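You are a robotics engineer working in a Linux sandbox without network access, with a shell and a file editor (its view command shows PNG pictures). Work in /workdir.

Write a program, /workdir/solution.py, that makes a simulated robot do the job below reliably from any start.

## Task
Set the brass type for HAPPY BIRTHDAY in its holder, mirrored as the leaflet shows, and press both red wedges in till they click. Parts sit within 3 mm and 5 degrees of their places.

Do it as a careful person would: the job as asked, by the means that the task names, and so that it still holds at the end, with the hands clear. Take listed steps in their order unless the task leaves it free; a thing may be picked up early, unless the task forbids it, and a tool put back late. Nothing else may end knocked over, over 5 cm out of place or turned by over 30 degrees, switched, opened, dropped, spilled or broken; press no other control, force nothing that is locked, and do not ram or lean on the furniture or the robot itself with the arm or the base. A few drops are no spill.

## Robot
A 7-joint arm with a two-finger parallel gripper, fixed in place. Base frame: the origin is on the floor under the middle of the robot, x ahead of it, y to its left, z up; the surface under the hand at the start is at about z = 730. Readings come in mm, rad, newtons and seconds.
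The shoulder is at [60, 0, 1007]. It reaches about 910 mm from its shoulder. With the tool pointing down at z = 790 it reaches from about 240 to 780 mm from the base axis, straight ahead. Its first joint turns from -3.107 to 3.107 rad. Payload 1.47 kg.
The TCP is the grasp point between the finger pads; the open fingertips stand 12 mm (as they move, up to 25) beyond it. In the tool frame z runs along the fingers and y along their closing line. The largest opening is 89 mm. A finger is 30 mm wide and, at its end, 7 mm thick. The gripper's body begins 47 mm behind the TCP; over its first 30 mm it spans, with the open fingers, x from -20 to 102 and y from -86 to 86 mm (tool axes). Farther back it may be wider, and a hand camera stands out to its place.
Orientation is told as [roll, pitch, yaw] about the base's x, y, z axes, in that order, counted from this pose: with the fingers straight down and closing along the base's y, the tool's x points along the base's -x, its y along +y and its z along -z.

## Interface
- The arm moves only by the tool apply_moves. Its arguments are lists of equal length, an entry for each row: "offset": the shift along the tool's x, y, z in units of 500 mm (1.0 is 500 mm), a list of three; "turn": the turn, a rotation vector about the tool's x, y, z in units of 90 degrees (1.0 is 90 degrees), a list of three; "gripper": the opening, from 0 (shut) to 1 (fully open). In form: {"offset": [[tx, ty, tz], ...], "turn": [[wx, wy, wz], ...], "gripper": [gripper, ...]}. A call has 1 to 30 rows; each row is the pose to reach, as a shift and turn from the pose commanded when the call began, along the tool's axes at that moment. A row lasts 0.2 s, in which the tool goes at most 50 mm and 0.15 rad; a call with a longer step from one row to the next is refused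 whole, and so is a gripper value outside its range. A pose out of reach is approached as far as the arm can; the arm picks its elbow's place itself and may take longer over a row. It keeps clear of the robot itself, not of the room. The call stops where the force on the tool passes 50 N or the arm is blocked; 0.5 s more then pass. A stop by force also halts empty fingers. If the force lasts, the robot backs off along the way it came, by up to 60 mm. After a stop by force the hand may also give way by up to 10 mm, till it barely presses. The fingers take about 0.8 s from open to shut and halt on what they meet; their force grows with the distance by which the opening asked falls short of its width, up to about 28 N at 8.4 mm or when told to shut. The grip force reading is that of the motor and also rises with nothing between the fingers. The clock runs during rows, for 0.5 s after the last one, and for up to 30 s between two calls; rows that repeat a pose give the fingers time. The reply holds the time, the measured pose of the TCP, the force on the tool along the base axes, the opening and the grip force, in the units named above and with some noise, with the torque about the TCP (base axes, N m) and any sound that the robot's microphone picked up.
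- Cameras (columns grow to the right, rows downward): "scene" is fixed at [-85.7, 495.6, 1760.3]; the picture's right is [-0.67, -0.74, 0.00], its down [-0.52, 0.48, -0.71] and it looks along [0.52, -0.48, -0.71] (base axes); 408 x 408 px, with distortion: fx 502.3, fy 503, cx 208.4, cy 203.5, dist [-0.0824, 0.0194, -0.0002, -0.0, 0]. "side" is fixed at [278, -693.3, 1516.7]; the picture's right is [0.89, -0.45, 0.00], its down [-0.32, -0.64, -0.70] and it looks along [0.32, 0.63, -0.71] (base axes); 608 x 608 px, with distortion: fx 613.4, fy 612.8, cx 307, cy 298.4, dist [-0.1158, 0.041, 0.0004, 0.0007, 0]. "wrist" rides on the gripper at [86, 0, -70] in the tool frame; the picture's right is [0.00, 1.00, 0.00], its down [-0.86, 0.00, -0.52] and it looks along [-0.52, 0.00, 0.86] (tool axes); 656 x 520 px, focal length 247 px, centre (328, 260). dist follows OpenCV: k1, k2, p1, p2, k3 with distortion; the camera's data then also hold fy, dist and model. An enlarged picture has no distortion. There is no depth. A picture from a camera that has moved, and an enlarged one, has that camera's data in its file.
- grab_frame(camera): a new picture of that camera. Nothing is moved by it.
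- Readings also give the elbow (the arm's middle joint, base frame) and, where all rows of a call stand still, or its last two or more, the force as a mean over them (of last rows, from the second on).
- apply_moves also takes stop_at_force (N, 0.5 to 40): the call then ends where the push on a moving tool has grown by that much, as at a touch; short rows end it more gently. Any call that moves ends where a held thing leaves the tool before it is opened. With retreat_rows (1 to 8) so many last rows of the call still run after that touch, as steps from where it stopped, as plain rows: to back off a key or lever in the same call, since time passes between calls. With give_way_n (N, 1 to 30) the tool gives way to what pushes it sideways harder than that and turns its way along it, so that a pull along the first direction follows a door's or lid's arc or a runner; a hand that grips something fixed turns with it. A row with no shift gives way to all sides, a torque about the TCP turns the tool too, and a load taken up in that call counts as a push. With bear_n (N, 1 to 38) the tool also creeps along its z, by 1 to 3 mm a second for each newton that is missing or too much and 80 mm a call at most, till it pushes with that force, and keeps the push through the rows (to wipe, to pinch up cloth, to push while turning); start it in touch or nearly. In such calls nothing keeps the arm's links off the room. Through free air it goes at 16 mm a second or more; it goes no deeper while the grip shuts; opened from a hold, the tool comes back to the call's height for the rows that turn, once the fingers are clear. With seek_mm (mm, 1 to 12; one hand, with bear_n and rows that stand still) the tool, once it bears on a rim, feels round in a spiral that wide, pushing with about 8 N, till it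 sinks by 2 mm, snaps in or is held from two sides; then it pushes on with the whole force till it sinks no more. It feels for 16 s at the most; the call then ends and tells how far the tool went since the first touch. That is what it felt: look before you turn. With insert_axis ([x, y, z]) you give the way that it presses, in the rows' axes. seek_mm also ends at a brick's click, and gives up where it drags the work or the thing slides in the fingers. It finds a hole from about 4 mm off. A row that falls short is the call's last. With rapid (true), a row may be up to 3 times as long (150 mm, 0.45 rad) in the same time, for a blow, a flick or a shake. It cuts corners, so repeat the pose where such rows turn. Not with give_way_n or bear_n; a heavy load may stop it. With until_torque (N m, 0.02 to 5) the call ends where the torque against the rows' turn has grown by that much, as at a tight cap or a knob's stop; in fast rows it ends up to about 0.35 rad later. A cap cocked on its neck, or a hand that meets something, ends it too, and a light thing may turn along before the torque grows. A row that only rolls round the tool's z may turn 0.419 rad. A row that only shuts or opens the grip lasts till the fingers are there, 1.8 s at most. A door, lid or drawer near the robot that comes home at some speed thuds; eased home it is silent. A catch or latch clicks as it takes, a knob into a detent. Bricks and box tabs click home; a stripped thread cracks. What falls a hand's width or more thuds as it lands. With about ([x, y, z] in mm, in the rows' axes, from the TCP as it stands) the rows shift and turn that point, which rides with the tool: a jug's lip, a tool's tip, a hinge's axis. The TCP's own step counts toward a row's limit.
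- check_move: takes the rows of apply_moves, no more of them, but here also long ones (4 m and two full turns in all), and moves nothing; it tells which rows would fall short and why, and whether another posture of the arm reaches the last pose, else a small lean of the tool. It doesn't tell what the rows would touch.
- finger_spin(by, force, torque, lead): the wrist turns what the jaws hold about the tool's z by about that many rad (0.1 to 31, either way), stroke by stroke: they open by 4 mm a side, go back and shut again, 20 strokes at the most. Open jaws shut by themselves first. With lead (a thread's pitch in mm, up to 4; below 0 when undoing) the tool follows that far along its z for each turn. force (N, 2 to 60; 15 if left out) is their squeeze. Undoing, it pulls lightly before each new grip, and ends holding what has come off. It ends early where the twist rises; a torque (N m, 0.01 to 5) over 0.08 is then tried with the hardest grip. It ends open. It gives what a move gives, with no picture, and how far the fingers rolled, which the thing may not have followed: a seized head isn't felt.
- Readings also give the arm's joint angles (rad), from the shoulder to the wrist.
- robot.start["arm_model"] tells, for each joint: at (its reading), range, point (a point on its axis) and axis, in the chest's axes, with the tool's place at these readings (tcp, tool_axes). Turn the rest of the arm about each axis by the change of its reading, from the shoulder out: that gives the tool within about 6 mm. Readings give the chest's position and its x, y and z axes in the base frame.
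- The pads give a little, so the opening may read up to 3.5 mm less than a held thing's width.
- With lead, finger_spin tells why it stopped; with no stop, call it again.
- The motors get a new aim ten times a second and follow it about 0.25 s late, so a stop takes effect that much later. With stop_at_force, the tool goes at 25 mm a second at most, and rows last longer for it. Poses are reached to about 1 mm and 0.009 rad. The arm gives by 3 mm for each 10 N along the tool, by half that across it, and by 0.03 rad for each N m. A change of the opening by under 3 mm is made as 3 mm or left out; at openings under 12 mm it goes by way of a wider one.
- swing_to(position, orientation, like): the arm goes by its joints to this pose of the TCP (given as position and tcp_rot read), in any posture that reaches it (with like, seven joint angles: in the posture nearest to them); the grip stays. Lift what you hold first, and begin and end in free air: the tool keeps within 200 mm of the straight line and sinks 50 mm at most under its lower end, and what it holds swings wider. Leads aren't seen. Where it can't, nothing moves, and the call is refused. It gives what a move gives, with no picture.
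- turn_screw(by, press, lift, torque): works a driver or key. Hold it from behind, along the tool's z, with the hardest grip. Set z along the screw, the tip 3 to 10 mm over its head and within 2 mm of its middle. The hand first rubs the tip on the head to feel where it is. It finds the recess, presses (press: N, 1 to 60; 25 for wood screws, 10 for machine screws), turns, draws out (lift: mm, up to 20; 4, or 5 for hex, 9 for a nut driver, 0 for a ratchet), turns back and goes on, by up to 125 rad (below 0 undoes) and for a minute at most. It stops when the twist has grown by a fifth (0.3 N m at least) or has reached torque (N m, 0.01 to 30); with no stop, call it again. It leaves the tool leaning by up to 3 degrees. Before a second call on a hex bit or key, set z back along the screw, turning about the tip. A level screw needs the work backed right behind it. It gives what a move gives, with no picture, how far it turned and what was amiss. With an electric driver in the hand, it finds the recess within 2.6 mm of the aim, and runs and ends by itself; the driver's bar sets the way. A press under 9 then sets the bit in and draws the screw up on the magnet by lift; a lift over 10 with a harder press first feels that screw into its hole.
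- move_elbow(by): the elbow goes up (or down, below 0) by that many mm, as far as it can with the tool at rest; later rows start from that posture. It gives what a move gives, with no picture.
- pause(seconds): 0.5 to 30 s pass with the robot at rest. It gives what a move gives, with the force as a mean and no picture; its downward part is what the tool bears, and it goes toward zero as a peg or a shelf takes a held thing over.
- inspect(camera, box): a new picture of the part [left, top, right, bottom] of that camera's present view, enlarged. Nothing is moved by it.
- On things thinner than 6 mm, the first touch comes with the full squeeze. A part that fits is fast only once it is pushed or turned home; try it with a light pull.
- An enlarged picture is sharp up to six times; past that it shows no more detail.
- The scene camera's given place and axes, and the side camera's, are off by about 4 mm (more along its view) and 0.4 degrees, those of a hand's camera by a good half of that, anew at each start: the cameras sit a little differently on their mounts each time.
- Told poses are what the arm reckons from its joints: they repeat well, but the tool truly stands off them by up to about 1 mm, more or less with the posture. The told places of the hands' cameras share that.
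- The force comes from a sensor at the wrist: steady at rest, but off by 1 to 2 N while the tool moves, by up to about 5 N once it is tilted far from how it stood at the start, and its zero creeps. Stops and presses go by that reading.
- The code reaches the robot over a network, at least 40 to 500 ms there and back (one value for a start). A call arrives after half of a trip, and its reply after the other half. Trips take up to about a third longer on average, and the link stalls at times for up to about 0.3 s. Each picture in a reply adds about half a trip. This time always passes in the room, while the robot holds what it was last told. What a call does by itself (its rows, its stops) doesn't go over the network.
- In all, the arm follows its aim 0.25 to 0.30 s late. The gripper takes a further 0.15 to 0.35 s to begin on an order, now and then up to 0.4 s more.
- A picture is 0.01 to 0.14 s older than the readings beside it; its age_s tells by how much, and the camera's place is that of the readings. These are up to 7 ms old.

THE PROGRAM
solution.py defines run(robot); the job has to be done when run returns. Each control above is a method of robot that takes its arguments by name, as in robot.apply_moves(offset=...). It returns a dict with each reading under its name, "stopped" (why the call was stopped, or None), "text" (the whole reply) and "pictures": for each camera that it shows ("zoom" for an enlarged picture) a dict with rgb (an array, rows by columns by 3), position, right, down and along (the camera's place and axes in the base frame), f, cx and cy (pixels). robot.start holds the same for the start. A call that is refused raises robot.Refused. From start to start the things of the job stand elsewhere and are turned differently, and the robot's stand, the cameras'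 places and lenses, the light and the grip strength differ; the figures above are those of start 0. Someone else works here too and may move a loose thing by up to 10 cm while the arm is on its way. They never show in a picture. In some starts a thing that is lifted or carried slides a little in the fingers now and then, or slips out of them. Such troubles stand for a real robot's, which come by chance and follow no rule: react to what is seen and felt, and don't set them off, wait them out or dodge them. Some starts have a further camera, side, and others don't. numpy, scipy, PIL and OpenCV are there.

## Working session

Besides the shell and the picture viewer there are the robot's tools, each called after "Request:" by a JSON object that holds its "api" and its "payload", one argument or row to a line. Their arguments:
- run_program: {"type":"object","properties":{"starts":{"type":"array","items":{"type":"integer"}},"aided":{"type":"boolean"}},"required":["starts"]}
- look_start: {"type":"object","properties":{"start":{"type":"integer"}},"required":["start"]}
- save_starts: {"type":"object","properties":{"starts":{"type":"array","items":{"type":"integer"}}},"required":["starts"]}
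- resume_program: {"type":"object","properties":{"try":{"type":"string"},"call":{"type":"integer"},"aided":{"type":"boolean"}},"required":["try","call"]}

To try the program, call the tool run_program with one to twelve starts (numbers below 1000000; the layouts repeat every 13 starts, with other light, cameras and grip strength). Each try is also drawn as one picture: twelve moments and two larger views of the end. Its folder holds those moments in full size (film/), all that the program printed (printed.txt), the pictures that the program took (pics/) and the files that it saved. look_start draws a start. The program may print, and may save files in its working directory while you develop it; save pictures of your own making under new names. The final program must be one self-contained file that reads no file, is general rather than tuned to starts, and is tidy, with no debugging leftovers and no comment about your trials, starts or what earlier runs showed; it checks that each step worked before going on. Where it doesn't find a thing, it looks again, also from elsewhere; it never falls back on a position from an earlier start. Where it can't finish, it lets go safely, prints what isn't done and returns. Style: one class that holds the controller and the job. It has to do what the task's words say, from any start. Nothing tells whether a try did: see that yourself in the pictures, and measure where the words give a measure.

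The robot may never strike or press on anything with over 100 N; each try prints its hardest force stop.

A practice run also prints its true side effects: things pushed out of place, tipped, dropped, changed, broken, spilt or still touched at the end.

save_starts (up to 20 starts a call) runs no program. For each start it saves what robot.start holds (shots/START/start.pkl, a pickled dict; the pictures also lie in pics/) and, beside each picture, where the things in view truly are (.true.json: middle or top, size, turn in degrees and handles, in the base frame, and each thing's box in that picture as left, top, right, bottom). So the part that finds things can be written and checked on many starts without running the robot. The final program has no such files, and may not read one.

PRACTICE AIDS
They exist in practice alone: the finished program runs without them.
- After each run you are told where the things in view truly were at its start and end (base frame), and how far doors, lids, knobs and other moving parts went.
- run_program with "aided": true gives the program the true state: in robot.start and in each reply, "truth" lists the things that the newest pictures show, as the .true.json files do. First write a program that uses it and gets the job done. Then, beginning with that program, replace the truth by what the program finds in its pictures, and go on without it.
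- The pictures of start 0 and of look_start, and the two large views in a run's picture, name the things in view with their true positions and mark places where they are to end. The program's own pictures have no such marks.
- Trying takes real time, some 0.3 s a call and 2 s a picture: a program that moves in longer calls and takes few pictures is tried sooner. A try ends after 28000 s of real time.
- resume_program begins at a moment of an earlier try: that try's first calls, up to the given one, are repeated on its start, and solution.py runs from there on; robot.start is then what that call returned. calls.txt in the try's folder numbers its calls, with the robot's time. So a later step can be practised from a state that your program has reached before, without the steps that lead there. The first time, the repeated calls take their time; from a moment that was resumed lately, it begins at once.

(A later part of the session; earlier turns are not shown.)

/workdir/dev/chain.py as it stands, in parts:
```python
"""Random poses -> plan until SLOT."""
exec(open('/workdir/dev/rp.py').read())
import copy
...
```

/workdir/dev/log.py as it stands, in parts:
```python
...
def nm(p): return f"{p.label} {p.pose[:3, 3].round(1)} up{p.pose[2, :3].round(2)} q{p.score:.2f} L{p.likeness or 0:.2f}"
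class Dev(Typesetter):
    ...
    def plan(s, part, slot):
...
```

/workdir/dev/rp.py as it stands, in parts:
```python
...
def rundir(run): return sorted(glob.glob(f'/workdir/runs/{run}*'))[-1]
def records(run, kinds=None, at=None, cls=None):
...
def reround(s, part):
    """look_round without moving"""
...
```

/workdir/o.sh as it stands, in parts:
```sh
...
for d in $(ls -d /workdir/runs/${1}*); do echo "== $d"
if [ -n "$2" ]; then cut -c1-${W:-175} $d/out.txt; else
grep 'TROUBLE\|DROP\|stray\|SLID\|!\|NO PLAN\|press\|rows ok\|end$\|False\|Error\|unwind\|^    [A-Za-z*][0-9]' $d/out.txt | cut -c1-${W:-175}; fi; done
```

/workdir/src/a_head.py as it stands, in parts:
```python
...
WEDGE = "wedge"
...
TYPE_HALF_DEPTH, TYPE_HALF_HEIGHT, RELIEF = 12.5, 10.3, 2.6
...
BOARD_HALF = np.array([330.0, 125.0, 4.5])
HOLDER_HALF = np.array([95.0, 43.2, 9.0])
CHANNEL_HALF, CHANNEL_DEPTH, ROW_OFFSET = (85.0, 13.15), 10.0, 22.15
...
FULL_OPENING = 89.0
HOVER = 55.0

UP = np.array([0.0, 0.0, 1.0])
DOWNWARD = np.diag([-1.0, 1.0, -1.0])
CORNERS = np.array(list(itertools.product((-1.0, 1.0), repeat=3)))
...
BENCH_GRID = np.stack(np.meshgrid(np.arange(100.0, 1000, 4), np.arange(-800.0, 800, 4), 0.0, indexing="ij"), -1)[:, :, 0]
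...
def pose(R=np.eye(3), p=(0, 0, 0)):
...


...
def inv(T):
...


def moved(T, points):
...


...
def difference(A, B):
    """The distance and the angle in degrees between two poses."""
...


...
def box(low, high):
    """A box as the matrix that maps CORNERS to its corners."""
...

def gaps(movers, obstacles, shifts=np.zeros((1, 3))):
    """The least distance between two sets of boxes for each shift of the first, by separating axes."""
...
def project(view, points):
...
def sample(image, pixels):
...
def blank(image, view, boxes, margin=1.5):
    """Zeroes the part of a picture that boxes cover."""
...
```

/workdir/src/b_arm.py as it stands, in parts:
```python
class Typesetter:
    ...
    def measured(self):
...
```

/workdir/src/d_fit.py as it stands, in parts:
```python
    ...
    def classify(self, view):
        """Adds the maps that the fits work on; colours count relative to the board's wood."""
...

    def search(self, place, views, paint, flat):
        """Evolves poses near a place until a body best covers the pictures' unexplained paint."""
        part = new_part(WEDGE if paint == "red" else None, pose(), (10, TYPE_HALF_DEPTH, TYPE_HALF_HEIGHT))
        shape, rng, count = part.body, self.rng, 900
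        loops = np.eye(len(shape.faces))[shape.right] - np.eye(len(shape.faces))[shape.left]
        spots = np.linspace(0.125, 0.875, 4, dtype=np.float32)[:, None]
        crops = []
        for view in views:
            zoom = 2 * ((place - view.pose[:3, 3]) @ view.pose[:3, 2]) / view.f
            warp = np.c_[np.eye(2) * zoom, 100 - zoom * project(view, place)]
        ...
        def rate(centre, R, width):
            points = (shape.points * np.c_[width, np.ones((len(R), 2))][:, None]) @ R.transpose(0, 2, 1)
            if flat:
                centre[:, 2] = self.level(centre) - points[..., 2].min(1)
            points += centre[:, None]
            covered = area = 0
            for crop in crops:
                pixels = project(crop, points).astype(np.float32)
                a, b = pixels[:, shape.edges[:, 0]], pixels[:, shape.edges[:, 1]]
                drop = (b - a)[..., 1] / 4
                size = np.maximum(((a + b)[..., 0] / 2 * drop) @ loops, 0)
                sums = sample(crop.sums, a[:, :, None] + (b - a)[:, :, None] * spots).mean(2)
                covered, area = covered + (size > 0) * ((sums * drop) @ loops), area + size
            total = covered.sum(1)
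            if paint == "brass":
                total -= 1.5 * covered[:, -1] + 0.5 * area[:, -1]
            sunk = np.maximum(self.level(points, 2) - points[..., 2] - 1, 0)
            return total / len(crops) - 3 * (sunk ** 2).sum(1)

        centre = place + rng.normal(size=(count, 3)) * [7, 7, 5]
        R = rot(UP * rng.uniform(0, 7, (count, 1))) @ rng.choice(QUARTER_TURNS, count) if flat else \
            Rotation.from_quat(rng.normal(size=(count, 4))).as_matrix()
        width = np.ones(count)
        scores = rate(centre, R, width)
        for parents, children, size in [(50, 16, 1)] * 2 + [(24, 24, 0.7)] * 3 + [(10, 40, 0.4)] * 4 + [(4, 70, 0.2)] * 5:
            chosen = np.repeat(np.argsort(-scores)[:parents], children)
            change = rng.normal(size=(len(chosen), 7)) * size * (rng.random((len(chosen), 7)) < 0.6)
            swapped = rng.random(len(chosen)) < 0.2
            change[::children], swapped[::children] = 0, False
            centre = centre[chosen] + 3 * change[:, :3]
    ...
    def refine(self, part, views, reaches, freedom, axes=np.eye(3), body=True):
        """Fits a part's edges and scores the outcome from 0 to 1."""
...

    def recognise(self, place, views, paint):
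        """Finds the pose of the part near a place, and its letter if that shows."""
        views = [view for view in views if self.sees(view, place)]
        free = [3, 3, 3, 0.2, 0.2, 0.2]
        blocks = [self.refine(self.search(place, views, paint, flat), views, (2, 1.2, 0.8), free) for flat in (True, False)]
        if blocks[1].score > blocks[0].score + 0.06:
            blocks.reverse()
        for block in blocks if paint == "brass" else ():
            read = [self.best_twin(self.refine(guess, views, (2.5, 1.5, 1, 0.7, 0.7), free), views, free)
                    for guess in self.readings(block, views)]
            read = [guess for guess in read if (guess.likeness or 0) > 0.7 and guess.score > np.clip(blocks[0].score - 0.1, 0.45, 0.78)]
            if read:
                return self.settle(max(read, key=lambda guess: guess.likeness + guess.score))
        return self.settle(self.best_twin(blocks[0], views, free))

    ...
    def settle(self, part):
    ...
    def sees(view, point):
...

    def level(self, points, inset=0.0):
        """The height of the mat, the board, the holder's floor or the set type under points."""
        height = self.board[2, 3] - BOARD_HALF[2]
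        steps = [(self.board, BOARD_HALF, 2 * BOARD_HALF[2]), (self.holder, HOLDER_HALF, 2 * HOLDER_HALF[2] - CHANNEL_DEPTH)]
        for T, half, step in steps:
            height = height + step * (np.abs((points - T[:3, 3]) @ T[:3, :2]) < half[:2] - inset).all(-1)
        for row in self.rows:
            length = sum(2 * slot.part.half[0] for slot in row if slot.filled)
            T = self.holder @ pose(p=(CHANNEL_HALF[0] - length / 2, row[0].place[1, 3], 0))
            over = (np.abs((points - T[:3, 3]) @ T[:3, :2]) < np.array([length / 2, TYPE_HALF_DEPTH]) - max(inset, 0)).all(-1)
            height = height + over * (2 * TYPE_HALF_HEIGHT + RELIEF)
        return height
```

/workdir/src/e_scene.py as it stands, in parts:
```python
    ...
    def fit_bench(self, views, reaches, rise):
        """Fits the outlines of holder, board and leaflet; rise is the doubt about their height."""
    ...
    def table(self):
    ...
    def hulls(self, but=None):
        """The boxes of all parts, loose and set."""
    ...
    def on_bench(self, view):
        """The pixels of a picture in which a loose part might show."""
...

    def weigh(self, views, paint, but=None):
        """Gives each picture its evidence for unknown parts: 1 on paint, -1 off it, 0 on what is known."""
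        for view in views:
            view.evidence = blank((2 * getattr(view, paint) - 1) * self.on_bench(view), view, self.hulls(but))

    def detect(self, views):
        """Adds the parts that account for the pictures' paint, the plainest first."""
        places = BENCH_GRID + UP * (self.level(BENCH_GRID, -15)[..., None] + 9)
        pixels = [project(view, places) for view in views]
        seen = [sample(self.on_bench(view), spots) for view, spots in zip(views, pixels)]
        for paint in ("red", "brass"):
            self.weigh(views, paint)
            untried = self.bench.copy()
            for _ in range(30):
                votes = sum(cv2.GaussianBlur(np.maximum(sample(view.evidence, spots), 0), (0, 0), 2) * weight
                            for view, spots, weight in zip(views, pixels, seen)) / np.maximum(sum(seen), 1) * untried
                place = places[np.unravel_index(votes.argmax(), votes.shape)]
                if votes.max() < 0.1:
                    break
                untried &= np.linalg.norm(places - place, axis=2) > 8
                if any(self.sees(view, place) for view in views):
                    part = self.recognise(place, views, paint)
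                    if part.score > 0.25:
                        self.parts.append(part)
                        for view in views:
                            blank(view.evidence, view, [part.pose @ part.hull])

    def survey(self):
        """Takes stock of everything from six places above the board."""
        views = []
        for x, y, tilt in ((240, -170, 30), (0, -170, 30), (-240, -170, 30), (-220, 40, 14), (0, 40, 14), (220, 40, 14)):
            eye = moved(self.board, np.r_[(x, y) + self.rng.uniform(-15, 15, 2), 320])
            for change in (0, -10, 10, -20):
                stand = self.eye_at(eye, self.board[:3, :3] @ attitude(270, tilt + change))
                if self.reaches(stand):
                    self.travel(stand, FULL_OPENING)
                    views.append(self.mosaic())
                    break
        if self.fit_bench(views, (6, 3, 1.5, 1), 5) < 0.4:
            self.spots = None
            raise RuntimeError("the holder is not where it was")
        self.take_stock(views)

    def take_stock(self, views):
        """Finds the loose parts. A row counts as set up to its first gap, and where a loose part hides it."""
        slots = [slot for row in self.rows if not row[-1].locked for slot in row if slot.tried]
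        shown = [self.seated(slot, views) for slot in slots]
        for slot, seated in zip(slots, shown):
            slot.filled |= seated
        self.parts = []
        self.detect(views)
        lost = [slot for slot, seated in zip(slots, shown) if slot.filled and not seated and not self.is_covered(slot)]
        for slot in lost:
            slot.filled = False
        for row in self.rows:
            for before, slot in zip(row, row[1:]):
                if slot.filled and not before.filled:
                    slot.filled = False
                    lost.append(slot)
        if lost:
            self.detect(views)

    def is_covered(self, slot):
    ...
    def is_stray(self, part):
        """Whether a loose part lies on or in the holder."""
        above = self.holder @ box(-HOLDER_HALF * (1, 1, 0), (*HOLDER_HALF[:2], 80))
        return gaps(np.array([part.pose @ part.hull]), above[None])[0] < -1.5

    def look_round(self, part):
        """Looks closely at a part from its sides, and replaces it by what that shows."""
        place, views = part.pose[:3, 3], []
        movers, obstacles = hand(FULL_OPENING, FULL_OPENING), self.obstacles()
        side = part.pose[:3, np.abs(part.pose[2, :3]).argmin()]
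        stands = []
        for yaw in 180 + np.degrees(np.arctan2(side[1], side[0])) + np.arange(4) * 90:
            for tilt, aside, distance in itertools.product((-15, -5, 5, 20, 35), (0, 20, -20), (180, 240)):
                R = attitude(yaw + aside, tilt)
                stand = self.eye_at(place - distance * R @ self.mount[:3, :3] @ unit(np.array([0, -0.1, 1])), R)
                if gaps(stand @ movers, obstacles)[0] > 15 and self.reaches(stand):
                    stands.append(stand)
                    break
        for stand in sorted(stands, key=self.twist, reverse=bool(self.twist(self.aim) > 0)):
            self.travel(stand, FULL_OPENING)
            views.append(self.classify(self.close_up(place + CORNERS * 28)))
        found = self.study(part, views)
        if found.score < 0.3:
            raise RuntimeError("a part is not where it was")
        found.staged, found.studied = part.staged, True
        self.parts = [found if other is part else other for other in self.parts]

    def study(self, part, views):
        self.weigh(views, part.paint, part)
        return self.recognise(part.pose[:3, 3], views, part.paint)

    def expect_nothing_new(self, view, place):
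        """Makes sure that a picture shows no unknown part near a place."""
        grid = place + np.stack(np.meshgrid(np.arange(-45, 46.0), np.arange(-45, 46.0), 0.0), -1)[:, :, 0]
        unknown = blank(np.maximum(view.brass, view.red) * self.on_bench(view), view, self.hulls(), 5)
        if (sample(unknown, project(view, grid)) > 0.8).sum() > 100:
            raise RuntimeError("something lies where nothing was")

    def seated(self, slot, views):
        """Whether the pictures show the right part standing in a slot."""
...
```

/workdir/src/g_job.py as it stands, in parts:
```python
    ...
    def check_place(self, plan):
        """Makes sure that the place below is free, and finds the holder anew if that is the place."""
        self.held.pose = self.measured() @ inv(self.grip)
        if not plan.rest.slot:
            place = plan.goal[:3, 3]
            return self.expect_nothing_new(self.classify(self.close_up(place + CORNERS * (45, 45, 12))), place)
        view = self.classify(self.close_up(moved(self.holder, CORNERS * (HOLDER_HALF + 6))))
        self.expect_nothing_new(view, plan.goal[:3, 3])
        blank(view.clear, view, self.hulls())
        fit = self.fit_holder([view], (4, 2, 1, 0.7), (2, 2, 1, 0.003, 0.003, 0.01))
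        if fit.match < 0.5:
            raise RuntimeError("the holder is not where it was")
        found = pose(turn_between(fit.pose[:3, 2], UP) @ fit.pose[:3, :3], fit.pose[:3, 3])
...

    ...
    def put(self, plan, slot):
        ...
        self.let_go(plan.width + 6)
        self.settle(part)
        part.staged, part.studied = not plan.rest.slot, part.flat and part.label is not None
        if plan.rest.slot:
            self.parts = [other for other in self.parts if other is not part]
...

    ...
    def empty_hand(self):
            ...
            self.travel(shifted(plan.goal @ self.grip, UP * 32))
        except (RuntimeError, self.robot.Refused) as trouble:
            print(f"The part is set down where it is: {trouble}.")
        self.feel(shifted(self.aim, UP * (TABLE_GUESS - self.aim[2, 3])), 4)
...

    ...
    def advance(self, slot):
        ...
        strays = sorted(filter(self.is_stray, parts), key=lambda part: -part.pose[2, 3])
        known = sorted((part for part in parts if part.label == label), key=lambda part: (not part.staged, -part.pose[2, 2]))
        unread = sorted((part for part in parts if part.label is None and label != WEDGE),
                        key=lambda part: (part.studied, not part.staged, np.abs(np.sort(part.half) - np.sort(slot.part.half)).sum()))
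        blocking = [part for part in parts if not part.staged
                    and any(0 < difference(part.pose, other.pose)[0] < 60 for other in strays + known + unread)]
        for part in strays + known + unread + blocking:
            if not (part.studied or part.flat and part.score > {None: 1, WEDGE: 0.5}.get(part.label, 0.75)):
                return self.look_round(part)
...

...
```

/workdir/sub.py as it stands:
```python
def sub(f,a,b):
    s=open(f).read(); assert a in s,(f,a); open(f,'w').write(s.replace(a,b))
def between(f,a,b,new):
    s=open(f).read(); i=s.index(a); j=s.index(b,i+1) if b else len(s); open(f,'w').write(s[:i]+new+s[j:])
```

View /tmp/a.jpg

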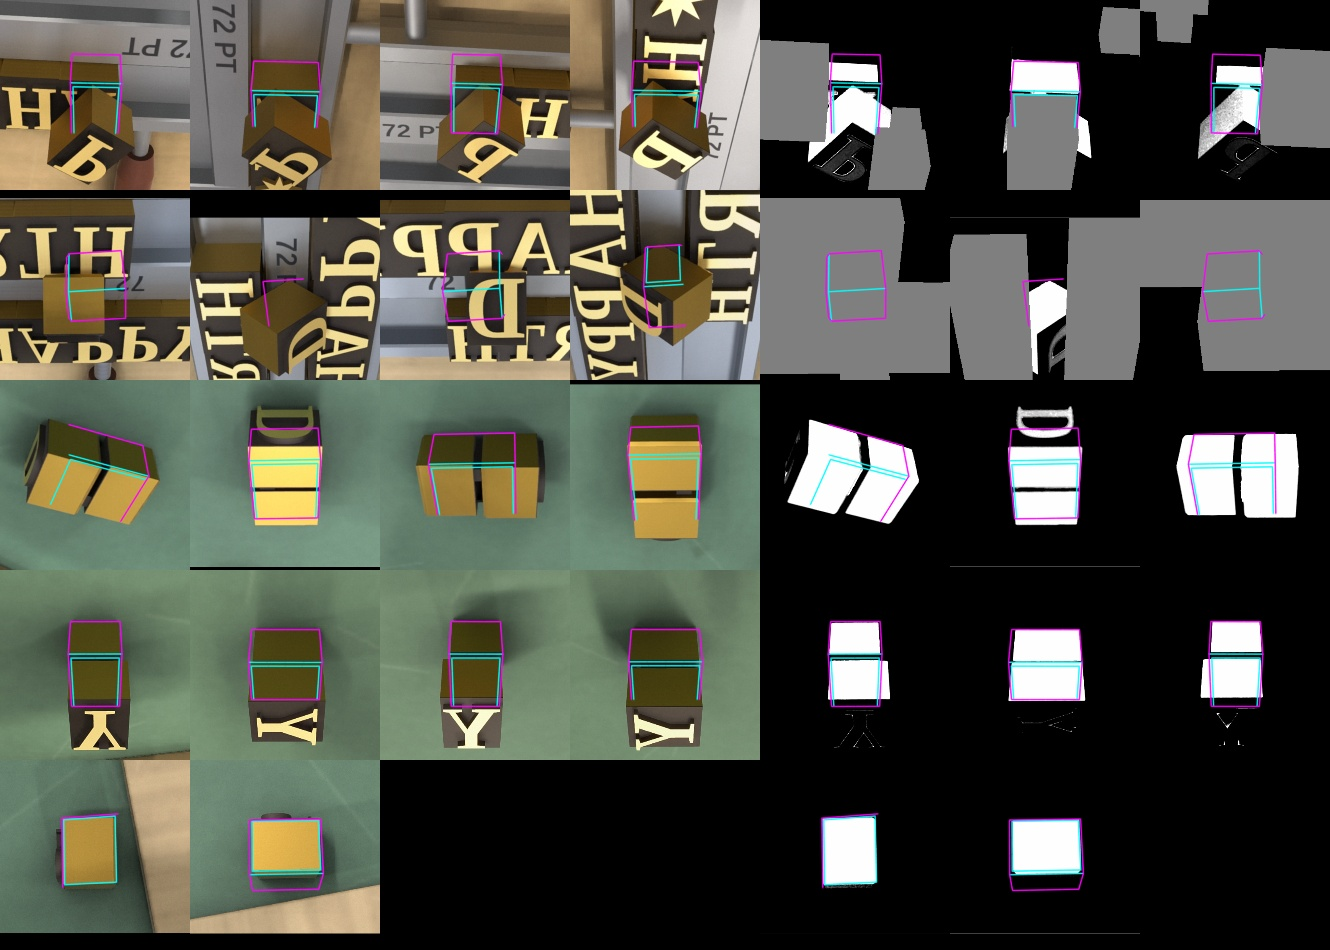

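```bash
cd /workdir && cp -r src /tmp/src_v29 && cat > /tmp/e.py <<'EOF'
from sub import *
A,B,C,D,E,F,G=['src/'+n+'.py' for n in ('a_head','b_arm','c_eye','d_fit','e_scene','f_plan','g_job')]
between(D,'    def level(self',None,'''    def level(self, points, inset=0.0):
        """The height of the mat, the board, the holder or the set type under points."""
        def over(T, half, middle=(0, 0)):
            return (np.abs((points - T[:3, 3]) @ T[:3, :2] - middle) < half).all(-1)

        height = self.board[2, 3] + BOARD_HALF[2] * (2 * over(self.board, BOARD_HALF[:2] - inset) - 1)
        height += 2 * HOLDER_HALF[2] * over(self.holder, HOLDER_HALF[:2] - inset)
        for row in self.rows:
            y, half = row[0].place[1, 3], sum(slot.part.half[0] for slot in row if slot.filled)
            height -= CHANNEL_DEPTH * over(self.holder, np.add(CHANNEL_HALF, inset), (0, y))
            height += (2 * TYPE_HALF_HEIGHT + RELIEF) * over(self.holder, (half - inset, TYPE_HALF_DEPTH - inset), (CHANNEL_HALF[0] - half, y))
        return height
''')
sub(D,'''        centre = place + rng.normal(size=(count, 3)) * [7, 7, 5]
''','''        centre = place + rng.normal(size=(count, 3)) * [7, 7, 5]
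        centre[::2, 2] += self.level(centre[::2], -5) + 12 - place[2]
''')
between(E,'    def weigh(','    def survey','''    def weigh(self, views, paint, but=None):
        """Gives each picture its evidence for unknown parts: 1 on paint, -1 off it, 0 on what is known.

        The dark faces of the set type count as background, so that a part on top of them shows.
        """
        faces = [self.holder @ slot.place @ box((*-slot.part.half[:2], slot.part.half[2]), slot.part.half + UP)
                 for slot in self.slots if slot.filled and slot.part.paint == "brass"]
        for view in views:
            plain = (2 * getattr(view, paint) - 1) * self.on_bench(view)
            view.unknown = blank(plain.copy(), view, self.hulls(but))
            view.evidence = np.where(blank(np.ones_like(plain), view, faces, 0), view.unknown, TOPW * plain)

    def try_place(self, place, views, paint, least):
        """Adds the part at a place, if the pictures show one that is not known yet."""
        if any(self.sees(view, place) for view in views):
            part = self.recognise(place, views, paint)
            if part.score > least and self.has_room(part):
                self.parts.append(part)
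                for view in views:
                    blank(view.unknown, view, [part.pose @ part.hull])
                    blank(view.evidence, view, [part.pose @ part.hull])

    def has_room(self, part, but=None):
        return gaps(np.array([part.pose @ part.hull]), np.array([*self.table(), *self.hulls(but)]))[0] > -7

    def detect(self, views, suspects=()):
        """Adds the parts at suspected places, then those that account for the pictures' paint, the plainest first."""
        places = BENCH_GRID + UP * (self.level(BENCH_GRID)[..., None] + 11)
        pixels = [project(view, places) for view in views]
        seen = [sample(self.on_bench(view), spots) for view, spots in zip(views, pixels)]
        for paint in ("red", "brass"):
            self.weigh(views, paint)
            for place in suspects:
                self.try_place(place, views, paint, 0.45)
            untried = self.bench.copy()
            for _ in range(30):
                votes = sum(cv2.GaussianBlur(np.maximum(sample(view.unknown, spots), 0), (0, 0), 2) * weight
                            for view, spots, weight in zip(views, pixels, seen)) / np.maximum(sum(seen), 1) * untried
                place = places[np.unravel_index(votes.argmax(), votes.shape)]
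                if votes.max() < 0.1:
                    break
                untried &= np.linalg.norm(places - place, axis=2) > 8
                self.try_place(place, views, paint, 0.25)

''')
sub(E,'''        self.detect(views)
        lost = [slot for slot, seated in zip(slots, shown) if slot.filled and not seated and not self.is_covered(slot)]
''','''        hidden = [slot for slot, seated in zip(slots, shown) if slot.filled and not seated]
        self.detect(views, [moved(self.holder @ slot.place, (x, 0, 23)) for slot in hidden for x in (0, -10, 10)])
        lost = [slot for slot in hidden if not self.is_covered(slot)]
''')
between(E,'    def study(','    def expect_nothing_new','''    def study(self, part, views):
        """The best account of what the pictures show at the place of a part."""
        self.weigh(views, part.paint, part)
        found = [self.settle(self.refine(part, views, (3, 2, 1.2, 0.8), FREE))]
        for spread in (0, 4, 8, 8, 12, 12):
            found.append(self.recognise(part.pose[:3, 3] + spread * self.rng.normal(size=3), views, part.paint))
            best = max(found, key=lambda other: other.score + 0.15 * (other.label is not None) + self.has_room(other, part))
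            if best.score > 0.65:
                break
        return best

''')
sub(E,'if found.score < 0.3:','if found.score < 0.42:')
sub(D,'''        free = [3, 3, 3, 0.2, 0.2, 0.2]
''','')
s=open(D).read().replace(', free)',', FREE)'); open(D,'w').write(s)
sub(A,'HOVER = 55.0\n','HOVER = 55.0\nFREE = (3, 3, 3, 0.2, 0.2, 0.2)\nTOPW = 1\n')
sub(D,'''        views = [view for view in views if self.sees(view, place)]
''','''        views = [view for view in views if self.sees(view, place)] or views
''')
EOF
PYTHONPATH=. python /tmp/e.py; cat > /tmp/t.py <<'EOF'
exec(open('dev/rp.py').read())
import re,os
TOPW=float(sys.argv[1])
for run in ('028_start1','028_start8','029_start1','029_start8','029_start9'):
  drops=[(int(m[1]),m[2]) for m in re.finditer(r'\[(\d+) \d+s\] DROP \d+ (.*)',open(rundir(run)+'/out.txt').read())]
  for n,kind,s,args in records(run,['survey']):
    d=[x for x in drops if 0<=n-x[0]<6]
    if not d: continue
    t=time.time(); views=[s.classify(v) for v in s.views]; s.fit_bench(views,(6,3,1.5,1),5); a=''.join('#' if x.filled else '.' for x in s.slots); s.take_stock(views)
    b=''.join('#' if x.filled else '.' for x in s.slots)
    print(run,n,re.sub(r"letter |\.0| type|\['locking wedge', \[657.*",'',d[0][1])[:70],'same' if a==b else (a,b),len(s.parts)+b.count('#'),'|',[nm(p) for p in s.parts if s.is_stray(p)],f'{time.time()-t:.0f}s',flush=True)
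EOF
(python /tmp/t.py 1 > /tmp/r0.txt & python /tmp/t.py 0.5 > /tmp/r1.txt; wait); sed 's/  */ /g' /tmp/r0.txt; echo; cut -d'|' -f2 /tmp/r1.txt| sed 's/  */ /g'
```

```text
028_start1 94 A slot 2 [['a', [657, 82, 751], [22, 25, 23], 155, 180]] same 19 | [] 9s
028_start8 98 A slot 2 [['a', [702, 22, 751], [22, 25, 23], 9, 0]] same 19 | ['A [657.3 131.2 758.1] up[ 0. -0. 1.] q0.66 L0.98'] 10s
028_start8 160 A slot 2 [['a', [659, 167, 762], [22, 25, 23], 179, 131], ['a', [702, same 19 | ['None [659.8 166.4 762.8] up[ 0.63 -0.02 -0.78] q0.55 L0.00'] 9s
029_start1 109 P slot 3 [['p', [608, 120, 782], [18, 25, 23], -126, 0]] same 19 | ['P [608.5 120.5 780.1] up[ 0.02 -0. 1. ] q0.72 L0.96'] 10s
029_start8 295 H slot 11 [['h', [614, 161, 762], [21, 25, 23], 180, 90]] same 19 | ['H [614.9 159.4 762.8] up[ 0.85 0.53 -0.01] q0.63 L0.85'] 4s
029_start8 376 H slot 11 [['h', [613, 165, 757], [21, 25, 23], -35, 90]] same 19 | ['H [613.4 163.4 758. ] up[ 1. -0. -0.] q0.68 L0.82'] 4s
029_start8 445 H slot 11 [] same 19 | ['H [613.7 146.9 757.8] up[-0. -0. 1.] q0.62 L0.97'] 4s
029_start8 498 H slot 11 [['h', [617, 161, 763], [21, 25, 23], -178, 90]] same 19 | ['H [618.1 159.3 763.5] up[ 0.71 0.7 -0.01] q0.61 L0.92'] 4s
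029_start8 656 D slot 12 [['d', [635, 131, 775], [21, 25, 23], -90, 44]] same 19 | ['D [634.2 130.4 774. ] up[-0. -0.69 0.72] q0.76 L0.89'] 4s
029_start8 860 D slot 12 [['d', [608, 123, 782], [21, 25, 23], -90, 0]] same 19 | ['D [608.9 122.5 780.6] up[-0. 0.01 1. ] q0.72 L0.98'] 6s
029_start8 1253 H slot 11 [['h', [596, 160, 770], [21, 25, 23], -90, 0]] same 19 | ['H [596.6 159.7 767.8] up[ 0. -0. 1.] q0.73 L0.98'] 4s
029_start9 91 A slot 2 [['a', [606, 40, 762], [22, 25, 23], 179, 90], same 19 | ['A [605.9 37.8 762.1] up[ 0.89 0.45 -0.03] q0.69 L0.92'] 8s
029_start9 273 Y slot 5 [['y', [583, 99, 768], [20, 25, 23], 171, 90], same 19 | ['None [583.6 96.9 767. ] up[-1. -0. -0.] q0.72 L0.00'] 8s
029_start9 350 Y slot 5 [['y', [607, 60, 782], [20, 25, 23], -80, 0], same 19 | ['Y [606.8 59.2 780.5] up[0.03 0.01 1. ] q0.75 L0.95'] 10s
029_start9 490 P slot 4 [['p', [607, 69, 756], [18, 25, 23], 9, 90], same 19 | ['I [607.7 66.6 759.4] up[ 1. 0.01 -0.02] q0.70 L0.83'] 8s
029_start9 715 B slot 7 [['b', [564, -17, 763], [20, 25, 23], -81, 36], same 19 | ['B [564.4 -17.7 762.1] up[-0.02 0.58 0.81] q0.71 L0.96'] 6s
029_start9 849 B slot 7 [['b', [564, -26, 764], [20, 25, 23], -43, 89], same 19 | ['B [564.9 -25.9 763.8] up[-0.69 0.73 0.03] q0.59 L0.79'] 6s

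 [] 8s
 ['A [657.3 131.2 758.1] up[-0. 0. 1.] q0.66 L0.98'] 9s
 ['None [659.8 166.4 762.8] up[ 0.63 -0.02 -0.78] q0.55 L0.00'] 9s
 ['P [608.5 120.5 780.1] up[ 0.02 -0. 1. ] q0.72 L0.96'] 11s
 ['H [614.9 159.4 762.8] up[ 0.85 0.53 -0.01] q0.63 L0.85'] 4s
 ['H [613.4 163.4 758. ] up[ 1. 0. -0.] q0.68 L0.82'] 4s
 ['H [613.7 146.9 757.8] up[-0. 0. 1.] q0.65 L0.98'] 4s
 ['H [618.1 159.3 763.6] up[ 0.71 0.7 -0.01] q0.62 L0.91'] 4s
 ['D [634.1 130.4 774. ] up[-0. -0.69 0.72] q0.76 L0.89'] 4s
 ['D [608.9 122.5 780.6] up[-0. 0.01 1. ] q0.72 L0.98'] 7s
 ['H [596.6 159.7 767.8] up[-0. -0. 1.] q0.73 L0.98'] 4s
 ['A [605.9 37.8 762.1] up[ 0.89 0.45 -0.03] q0.69 L0.92'] 8s
 ['None [583.6 96.9 767. ] up[-1. -0. -0.] q0.72 L0.00'] 8s
 ['Y [606.8 59.2 780.5] up[0.03 0.01 1. ] q0.75 L0.95'] 10s
 ['I [607.7 66.6 759.4] up[ 1. 0.01 -0.02] q0.70 L0.84'] 8s
 ['B [564.4 -17.7 762.1] up[-0.02 0.58 0.81] q0.71 L0.96'] 7s
 ['B [564.9 -25.9 763.8] up[-0.69 0.73 0.03] q0.59 L0.79'] 6s
```

```bash
cd /workdir && cat > /tmp/e.py <<'EOF'
from sub import *
A,B,C,D,E,F,G=['src/'+n+'.py' for n in ('a_head','b_arm','c_eye','d_fit','e_scene','f_plan','g_job')]
sub(A,'TOPW = 1\n','')
sub(E,'TOPW * plain','plain')
sub(G,'''        self.settle(part)
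        part.staged, part.studied = not plan.rest.slot, part.flat and part.label is not None
''','''        self.settle(part)
        part.staged, part.studied = not plan.rest.slot, False
''')
EOF
PYTHONPATH=. python /tmp/e.py; cat > /tmp/t.py <<'EOF'
exec(open('dev/rp.py').read())
import os
runs=[os.path.basename(d) for d in sorted(glob.glob('runs/02[6-9]_*'))][int(sys.argv[1])::2]
for run in runs:
  for n,kind,s,args in records(run,['look_round']):
    if not s.views: continue
    t=time.time(); f,views=reround(s,args[0])
    print(run,n,len(views),nm(args[0]),'->',nm(f),f.half.round(1) if f.label is None else '',flush=True)
  for n,kind,s,args in records(run,['survey']):
    views=[s.classify(v) for v in s.views]; s.fit_bench(views,(6,3,1.5,1),5); s.take_stock(views)
    print('S',run,len(s.parts),''.join(sorted(str(p.label)[0] for p in s.parts)),' '.join(f'{str(p.label)[0]}{p.score:.2f}' for p in s.parts if p.score<.6),flush=True); break
EOF
(python /tmp/t.py 0 > /tmp/r0.txt & python /tmp/t.py 1 > /tmp/r1.txt; wait); cat /tmp/r0.txt /tmp/r1.txt | sort > /tmp/rounds1.txt; grep ^S /tmp/rounds1.txt; grep -- '-> .*q0\.[0-5]' /tmp/rounds1.txt | sed 's/  */ /g' | cut -c1-160; grep -o -- '-> .* q0\..' /tmp/rounds1.txt | awk '{print ($2=="None"?"N":$2=="wedge"?"w":"T"), $NF}' | sort | uniq -c | xargs; diff <(grep -v ^S /tmp/rounds1.txt | sed 's/^\(\S* \S*\).*-> \(\S*\).*/\1 \2/') <(sed 's/^\(\S* \S*\).*-> \(\S*\).*/\1 \2/' /tmp/rounds0.txt) | grep '^<' | xargs
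```

```text
S 026_start11 19 **ABEHHIKNNNPPRYYww N0.46
S 026_start12 19 AABDEHHKNNNNPPTYYww w0.41 N0.30
S 026_start2 19 **ABDEHHIKNNPRTYYww 
S 026_start7 19 *AABDEHIKNNPPRTYYww 
S 027_start3 19 *ABDEHIKNNNPPRTYYww w0.54
S 027_start4 19 **AABDEHHIKNPPTYYww 
S 027_start5 19 **AABEHHIKNNNPPTYww 
S 027_start6 19 **ABDEHIKNNNPPRTYww N0.53 N0.39
S 027_start7 19 *AABDEHIKNNPPRTYYww 
S 027_start8 19 **AABDEHHIKPPRTYYww 
S 028_start1 19 **ABDEHHIKNNPRTYYww w0.56
S 028_start8 19 **AABDEHHIKPPRTYYww 
S 029_start1 19 **ABDEHHIKNNNPRYYww w0.59 w0.57
S 029_start8 19 **AABDEHHIKPPRTYYww 
S 029_start9 19 **AABDEHHIKPPRTYYww 
026_start12 1112 4 wedge [754.6 -77.8 738. ] up[-0.99 -0.02 -0.15] q0.50 L0.00 -> wedge [755.4 -78. 736.8] up[ 1. -0. -0.] q0.52 L0.00 
029_start1 151 4 None [609.5 123.1 759.5] up[-0. 1. -0.] q0.28 L0.00 -> None [608.9 123.5 760.7] up[0.1 0.99 0.07] q0.39 L0.00 [ 7.7 10.3 11.4]
029_start1 209 4 None [608.4 122.9 759. ] up[-0. 1. -0.] q0.28 L0.00 -> None [606.8 120.5 757.7] up[ 1. -0. -0.] q0.38 L0.00 [10.4 13.1 10.1]
029_start1 269 4 None [608.9 123.1 759.9] up[0. 1. 0.] q0.25 L0.00 -> None [608.6 122.8 760.5] up[0.13 0.99 0.02] q0.36 L0.00 [ 7.7 10.3 11.5]
029_start1 329 4 None [609.2 123.6 759.8] up[-0.15 -0.98 0.08] q0.32 L0.00 -> None [606.6 120.4 760.8] up[ 0.07 1. -0.02] q0.38 L0.00 [ 8.6 10.7 10.8]
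029_start1 388 4 None [608.3 123. 758.7] up[ 0. 1. -0.] q0.26 L0.00 -> None [608.1 123.2 759.7] up[0.04 1. 0.02] q0.39 L0.00 [ 8.2 8.9 10.9]
029_start1 442 4 None [609.4 123.2 758.7] up[ 0. 1. -0.] q0.29 L0.00 -> None [608.7 123.4 760.2] up[-0.01 1. -0.01] q0.34 L0.00 [ 7.8 9.5 11.2]
029_start1 494 4 None [608.7 123.5 758.9] up[-0. -1. -0.] q0.26 L0.00 -> None [608.2 123.4 759.8] up[ 0.02 -1. -0.01] q0.37 L0.00 [ 7.5 9.7 10.9]
029_start1 554 4 None [609.2 122.3 759.1] up[-0. 1. -0.] q0.29 L0.00 -> None [608.9 123.4 760.6] up[0.1 0.99 0.06] q0.39 L0.00 [ 7.9 10.3 11.4]
029_start8 1006 4 None [462.4 159.5 744.1] up[ 0. -1. -0.] q0.30 L0.00 -> None [459.4 162.2 745.1] up[ 1. -0. -0.] q0.40 L0.00 [14.9 12.5 10.7]
029_start8 1086 4 None [461.5 157.7 740.4] up[ 0. 0. -1.] q0.51 L0.00 -> None [460.6 160. 740.6] up[ 0. -0. -1.] q0.58 L0.00 [12.2 12.7 9.7]
029_start9 390 4 None [607.3 66. 766.8] up[-0.01 0.2 0.98] q0.32 L0.00 -> None [607.2 66.7 764.8] up[-0.09 -0.07 0.99] q0.50 L0.00 [ 5.4 11.7 10.7]
029_start9 411 4 None [420.1 300.3 742.3] up[-0. 0. -1.] q0.35 L0.00 -> None [419.1 298.3 742.7] up[ 0. 0. -1.] q0.42 L0.00 [10. 13.3 10.3]
8 N q0.3 2 N q0.4 2 N q0.5 6 N q0.7 11 N q0.8 1 N q0.9 3 T q0.6 21 T q0.7 50 T q0.8 24 T q0.9 1 w q0.5
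< 029_start8 1006 None < 029_start8 1036 D < 029_start8 690 D < 029_start8 741 D < 029_start8 783 D < 029_start8 892 H < 029_start8 938 D < 029_start8 947 H < 029_start9 533 I
```

```bash
cd /workdir && cat > /tmp/e.py <<'EOF'
from sub import *
A,B,C,D,E,F,G=['src/'+n+'.py' for n in ('a_head','b_arm','c_eye','d_fit','e_scene','f_plan','g_job')]
sub(D,'''    def search(self, place, views, paint, flat):
        """Evolves poses near a place until a body best covers the pictures' unexplained paint."""''','''    def search(self, place, views, paint, flat, storey):
        """Evolves poses near a place, a storey above the ground, until a body best covers the unexplained paint."""''')
sub(D,'centre[:, 2] = self.level(centre) - points','centre[:, 2] = self.level(centre) + storey - points')
sub(D,'self.level(points, 2) - points[..., 2] - 1','self.level(points, 2) + storey - points[..., 2] - 1')
sub(D,'self.level(centre[::2], -5) + 12 - place[2]','self.level(centre[::2], -5) + storey + 12 - place[2]')
sub(D,'def recognise(self, place, views, paint):','def recognise(self, place, views, paint, storey=0.0):')
sub(D,'self.search(place, views, paint, flat)','self.search(place, views, paint, flat, storey)')
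sub(E,'''        for spread in (0, 4, 8, 8, 12, 12):
            found.append(self.recognise(part.pose[:3, 3] + spread * self.rng.normal(size=3), views, part.paint))
''','''        for spread, storey in itertools.product((0, 6, 10, 14), (0, 22)):
            found.append(self.recognise(part.pose[:3, 3] + spread * self.rng.normal(size=3), views, part.paint, storey))
''')
sub(E,'''            if best.score > 0.65:''','''            if best.score > (0.5 if best.label == WEDGE else 0.65):''')
sub(E,'''        self.parts = [found if other is part else other for other in self.parts]
''','''        self.parts = [found if other is part else other for other in self.parts]
        self.detect(views)
''')
sub(E,'''        """Whether a loose part lies on or in the holder."""
''','''        """Whether a loose part lies on or in the holder, or on another part."""
''')
sub(E,'''above[None])[0] < -1.5''','''above[None])[0] < -1.5 \\
            or part.pose[2, 3] > self.level(part.pose[:3, 3], -10) + 22''')
sub(E,'''        if (sample(unknown, project(view, grid)) > 0.8).sum() > 100:''','''        if (sample(unknown, project(view, grid)) > 0.8).sum() > 100 * 2 ** self.setbacks(place):''')
sub(E,'''    def expect_nothing_new(''','''    def setbacks(self, place):
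        """How often a step near a place has failed."""
        return sum(np.linalg.norm(T[:3, 3] - place) < 50 for T in self.shunned)

    def expect_nothing_new(''')
sub(E,'''        place, views = part.pose[:3, 3], []
''','''        self.intent, place, views = part.pose, part.pose[:3, 3], []
''')
sub(G,'''        self.held.pose = self.measured() @ inv(self.grip)
        if not plan.rest.slot:''','''        self.intent, self.held.pose = plan.goal, self.measured() @ inv(self.grip)
        if not plan.rest.slot:''')
between(G,'''        known = sorted(''','''        for part in strays''','''        known = sorted((part for part in parts if part.label == label), key=lambda part: (not part.staged, -part.pose[2, 2]))
        unread = sorted((part for part in parts if part.label is None and label != WEDGE),
                        key=lambda part: (part.studied, not part.staged, np.abs(np.sort(part.half) - np.sort(slot.part.half)).sum()))
        likely = sorted(known + unread, key=lambda part: self.setbacks(part.pose[:3, 3]) // 3)
        blocking = [part for part in parts if not part.staged
                    and any(0 < difference(part.pose, other.pose)[0] < 60 for other in strays + likely)]
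''')
sub(G,'for part in strays + known + unread + blocking:','for part in strays + likely + blocking:')
sub(G,'''            except (RuntimeError, self.robot.Refused) as trouble:
                print(f"Starting''','''            except Exception as trouble:
                print(f"Starting''')
EOF
PYTHONPATH=. python /tmp/e.py; cat > /tmp/t.py <<'EOF'
exec(open('dev/rp.py').read())
for run,at in (('029_start1',(151,209,269)),('029_start8',(1006,1036,1086)),('029_start9',(390,411)),('026_start12',(1112,560,561,562,563)),('026_start2',(128,)),('027_start3',None)):
  for n,kind,s,args in records(run,['look_round'],at=at):
    t=time.time(); f,views=reround(s,args[0]); s.parts=[f if o is args[0] else o for o in s.parts]; k=len(s.parts); t1=time.time(); s.detect(views)
    print(run,n,nm(f),[nm(p) for p in s.parts[k:]],f'{t1-t:.1f} {time.time()-t1:.1f}')
EOF
python /tmp/t.py | sed 's/  */ /g'
```

```text
029_start1 151 P [608.2 120.2 780.5] up[0.01 0.01 1. ] q0.86 L0.91 ['None [607.2 122.8 759.3] up[-0. 0. -1.] q0.30 L0.00'] 1.2 0.8
029_start1 209 P [606.9 120.1 780.3] up[0.01 0.01 1. ] q0.85 L0.91 ['None [607.1 123.1 759.4] up[ 0. 0. -1.] q0.32 L0.00'] 1.3 0.7
029_start1 269 P [606.5 120.2 780.6] up[0.01 0.01 1. ] q0.84 L0.90 ['None [609. 119.1 760.1] up[ 0. 1. -0.] q0.26 L0.00'] 1.3 0.9
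029_start8 1006 H [459.5 162.2 757.6] up[-1. -0. 0.] q0.73 L0.96 ['None [461.1 159.2 740.6] up[ 0. 0. -1.] q0.39 L0.00'] 0.8 0.3
029_start8 1036 D [468.3 140. 740.5] up[-1. -0. -0.] q0.72 L0.93 ['None [460.2 161.1 739.9] up[ 0. -0. -1.] q0.60 L0.00'] 0.3 0.3
029_start8 1086 None [460.6 160. 740.6] up[-0. 0. -1.] q0.58 L0.00 [] 2.6 0.1
029_start9 390 Y [606.6 59.8 780.5] up[ 0.01 -0. 1. ] q0.88 L0.88 ['None [607.2 58.9 757.7] up[-0. 1. 0.] q0.30 L0.00'] 0.9 0.6
029_start9 411 Y [419.8 300.1 764. ] up[-0. 0. 1.] q0.91 L0.88 ['None [419.6 298.5 742.7] up[-0. -0. -1.] q0.45 L0.00'] 0.7 0.3
026_start12 560 None [ 756. -132.7 736.9] up[-1. 0. -0.] q0.76 L0.00 [] 0.4 0.1
026_start12 1112 wedge [755.4 -78. 736.8] up[1. 0. 0.] q0.52 L0.00 [] 0.4 0.1
026_start2 128 None [744.1 495.3 739.7] up[-1. -0. -0.] q0.96 L0.00 [] 0.2 0.0
027_start3 144 None [470.9 -45. 743.3] up[ 0. -1. -0.] q0.84 L0.00 [] 0.5 0.1
027_start3 152 A [ 604.2 -214. 741.4] up[ 1. 0. -0.] q0.81 L0.88 [] 0.3 0.1
027_start3 161 H [467.4 76.2 743.1] up[-0. -1. 0.] q0.83 L0.95 [] 0.4 0.1
027_start3 183 * [400.9 340.4 743.1] up[ 0. -1. -0.] q0.81 L0.79 [] 0.4 0.1
```

```bash
cd /workdir && ls && wc -l src/*.py && cat build.py && cat dev/drop.py
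```

```text
build.py
data
dev
o.sh
out.txt
pics
runs
shots
solution.py
src
start0
sub.py
tr.py
  237 src/a_head.py
  161 src/b_arm.py
   65 src/c_eye.py
  260 src/d_fit.py
  286 src/e_scene.py
  133 src/f_plan.py
  245 src/g_job.py
 1387 total
import sys,glob
s=''.join(open(f).read() for f in sorted(glob.glob('/workdir/src/*.py')))
for f in sys.argv[1:]: s+='\n\n'+open(f).read()
open('/workdir/solution.py','w').write(s)
class Dropper(Dev):
    drops = 0; dice = np.random.default_rng(int(time.time()) + os.getpid())
    def put(s, plan, slot):
        if not (plan.rest.slot and s.drops < 7 and [x is slot for x in s.slots].index(True) > 1 and s.dice.random() < 0.45): return super().put(plan, slot)
        s.drops += 1
        at = np.r_[np.clip(slot.place[0, 3] + s.dice.uniform(-25, 50), -85, 85), slot.place[1, 3] + s.dice.uniform(-25, 25) * s.dice.integers(2), slot.place[2, 3] + 34]
        s.travel(s.holder @ pose(spin(2, s.dice.uniform(-40, 40) * s.dice.integers(2)) @ spin(1, s.dice.uniform(-15, 15)), at) @ s.grip)
        s.set_opening(plan.width + 20); lab = s.held.label; s.held = None
        s.move(s.line(s.aim, shifted(s.aim, UP * 60)))
        v = Typesetter.close_up(s, moved(s.holder, CORNERS * (110, 70, 25))); cv2.imwrite(f'drop{s.drops}.jpg', cv2.resize(v.rgb, (420, 300))[..., ::-1])
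        th = s.robot.truth; th = th['things'] if isinstance(th, dict) and 'things' in th else th
        odd = [list(t.values())[:5] for t in th if np.abs(moved(inv(s.holder), t['centre'])[:2] / (125, 75)).max() < 1 and (t['centre'][2] not in (757, 759) or list(t.values())[4] > 3)]
        s.say('DROP', s.drops, lab, 'slot', [x is slot for x in s.slots].index(True), odd)
        raise RuntimeError('test drop')
Dev0, Dev = Dev, Dropper
```

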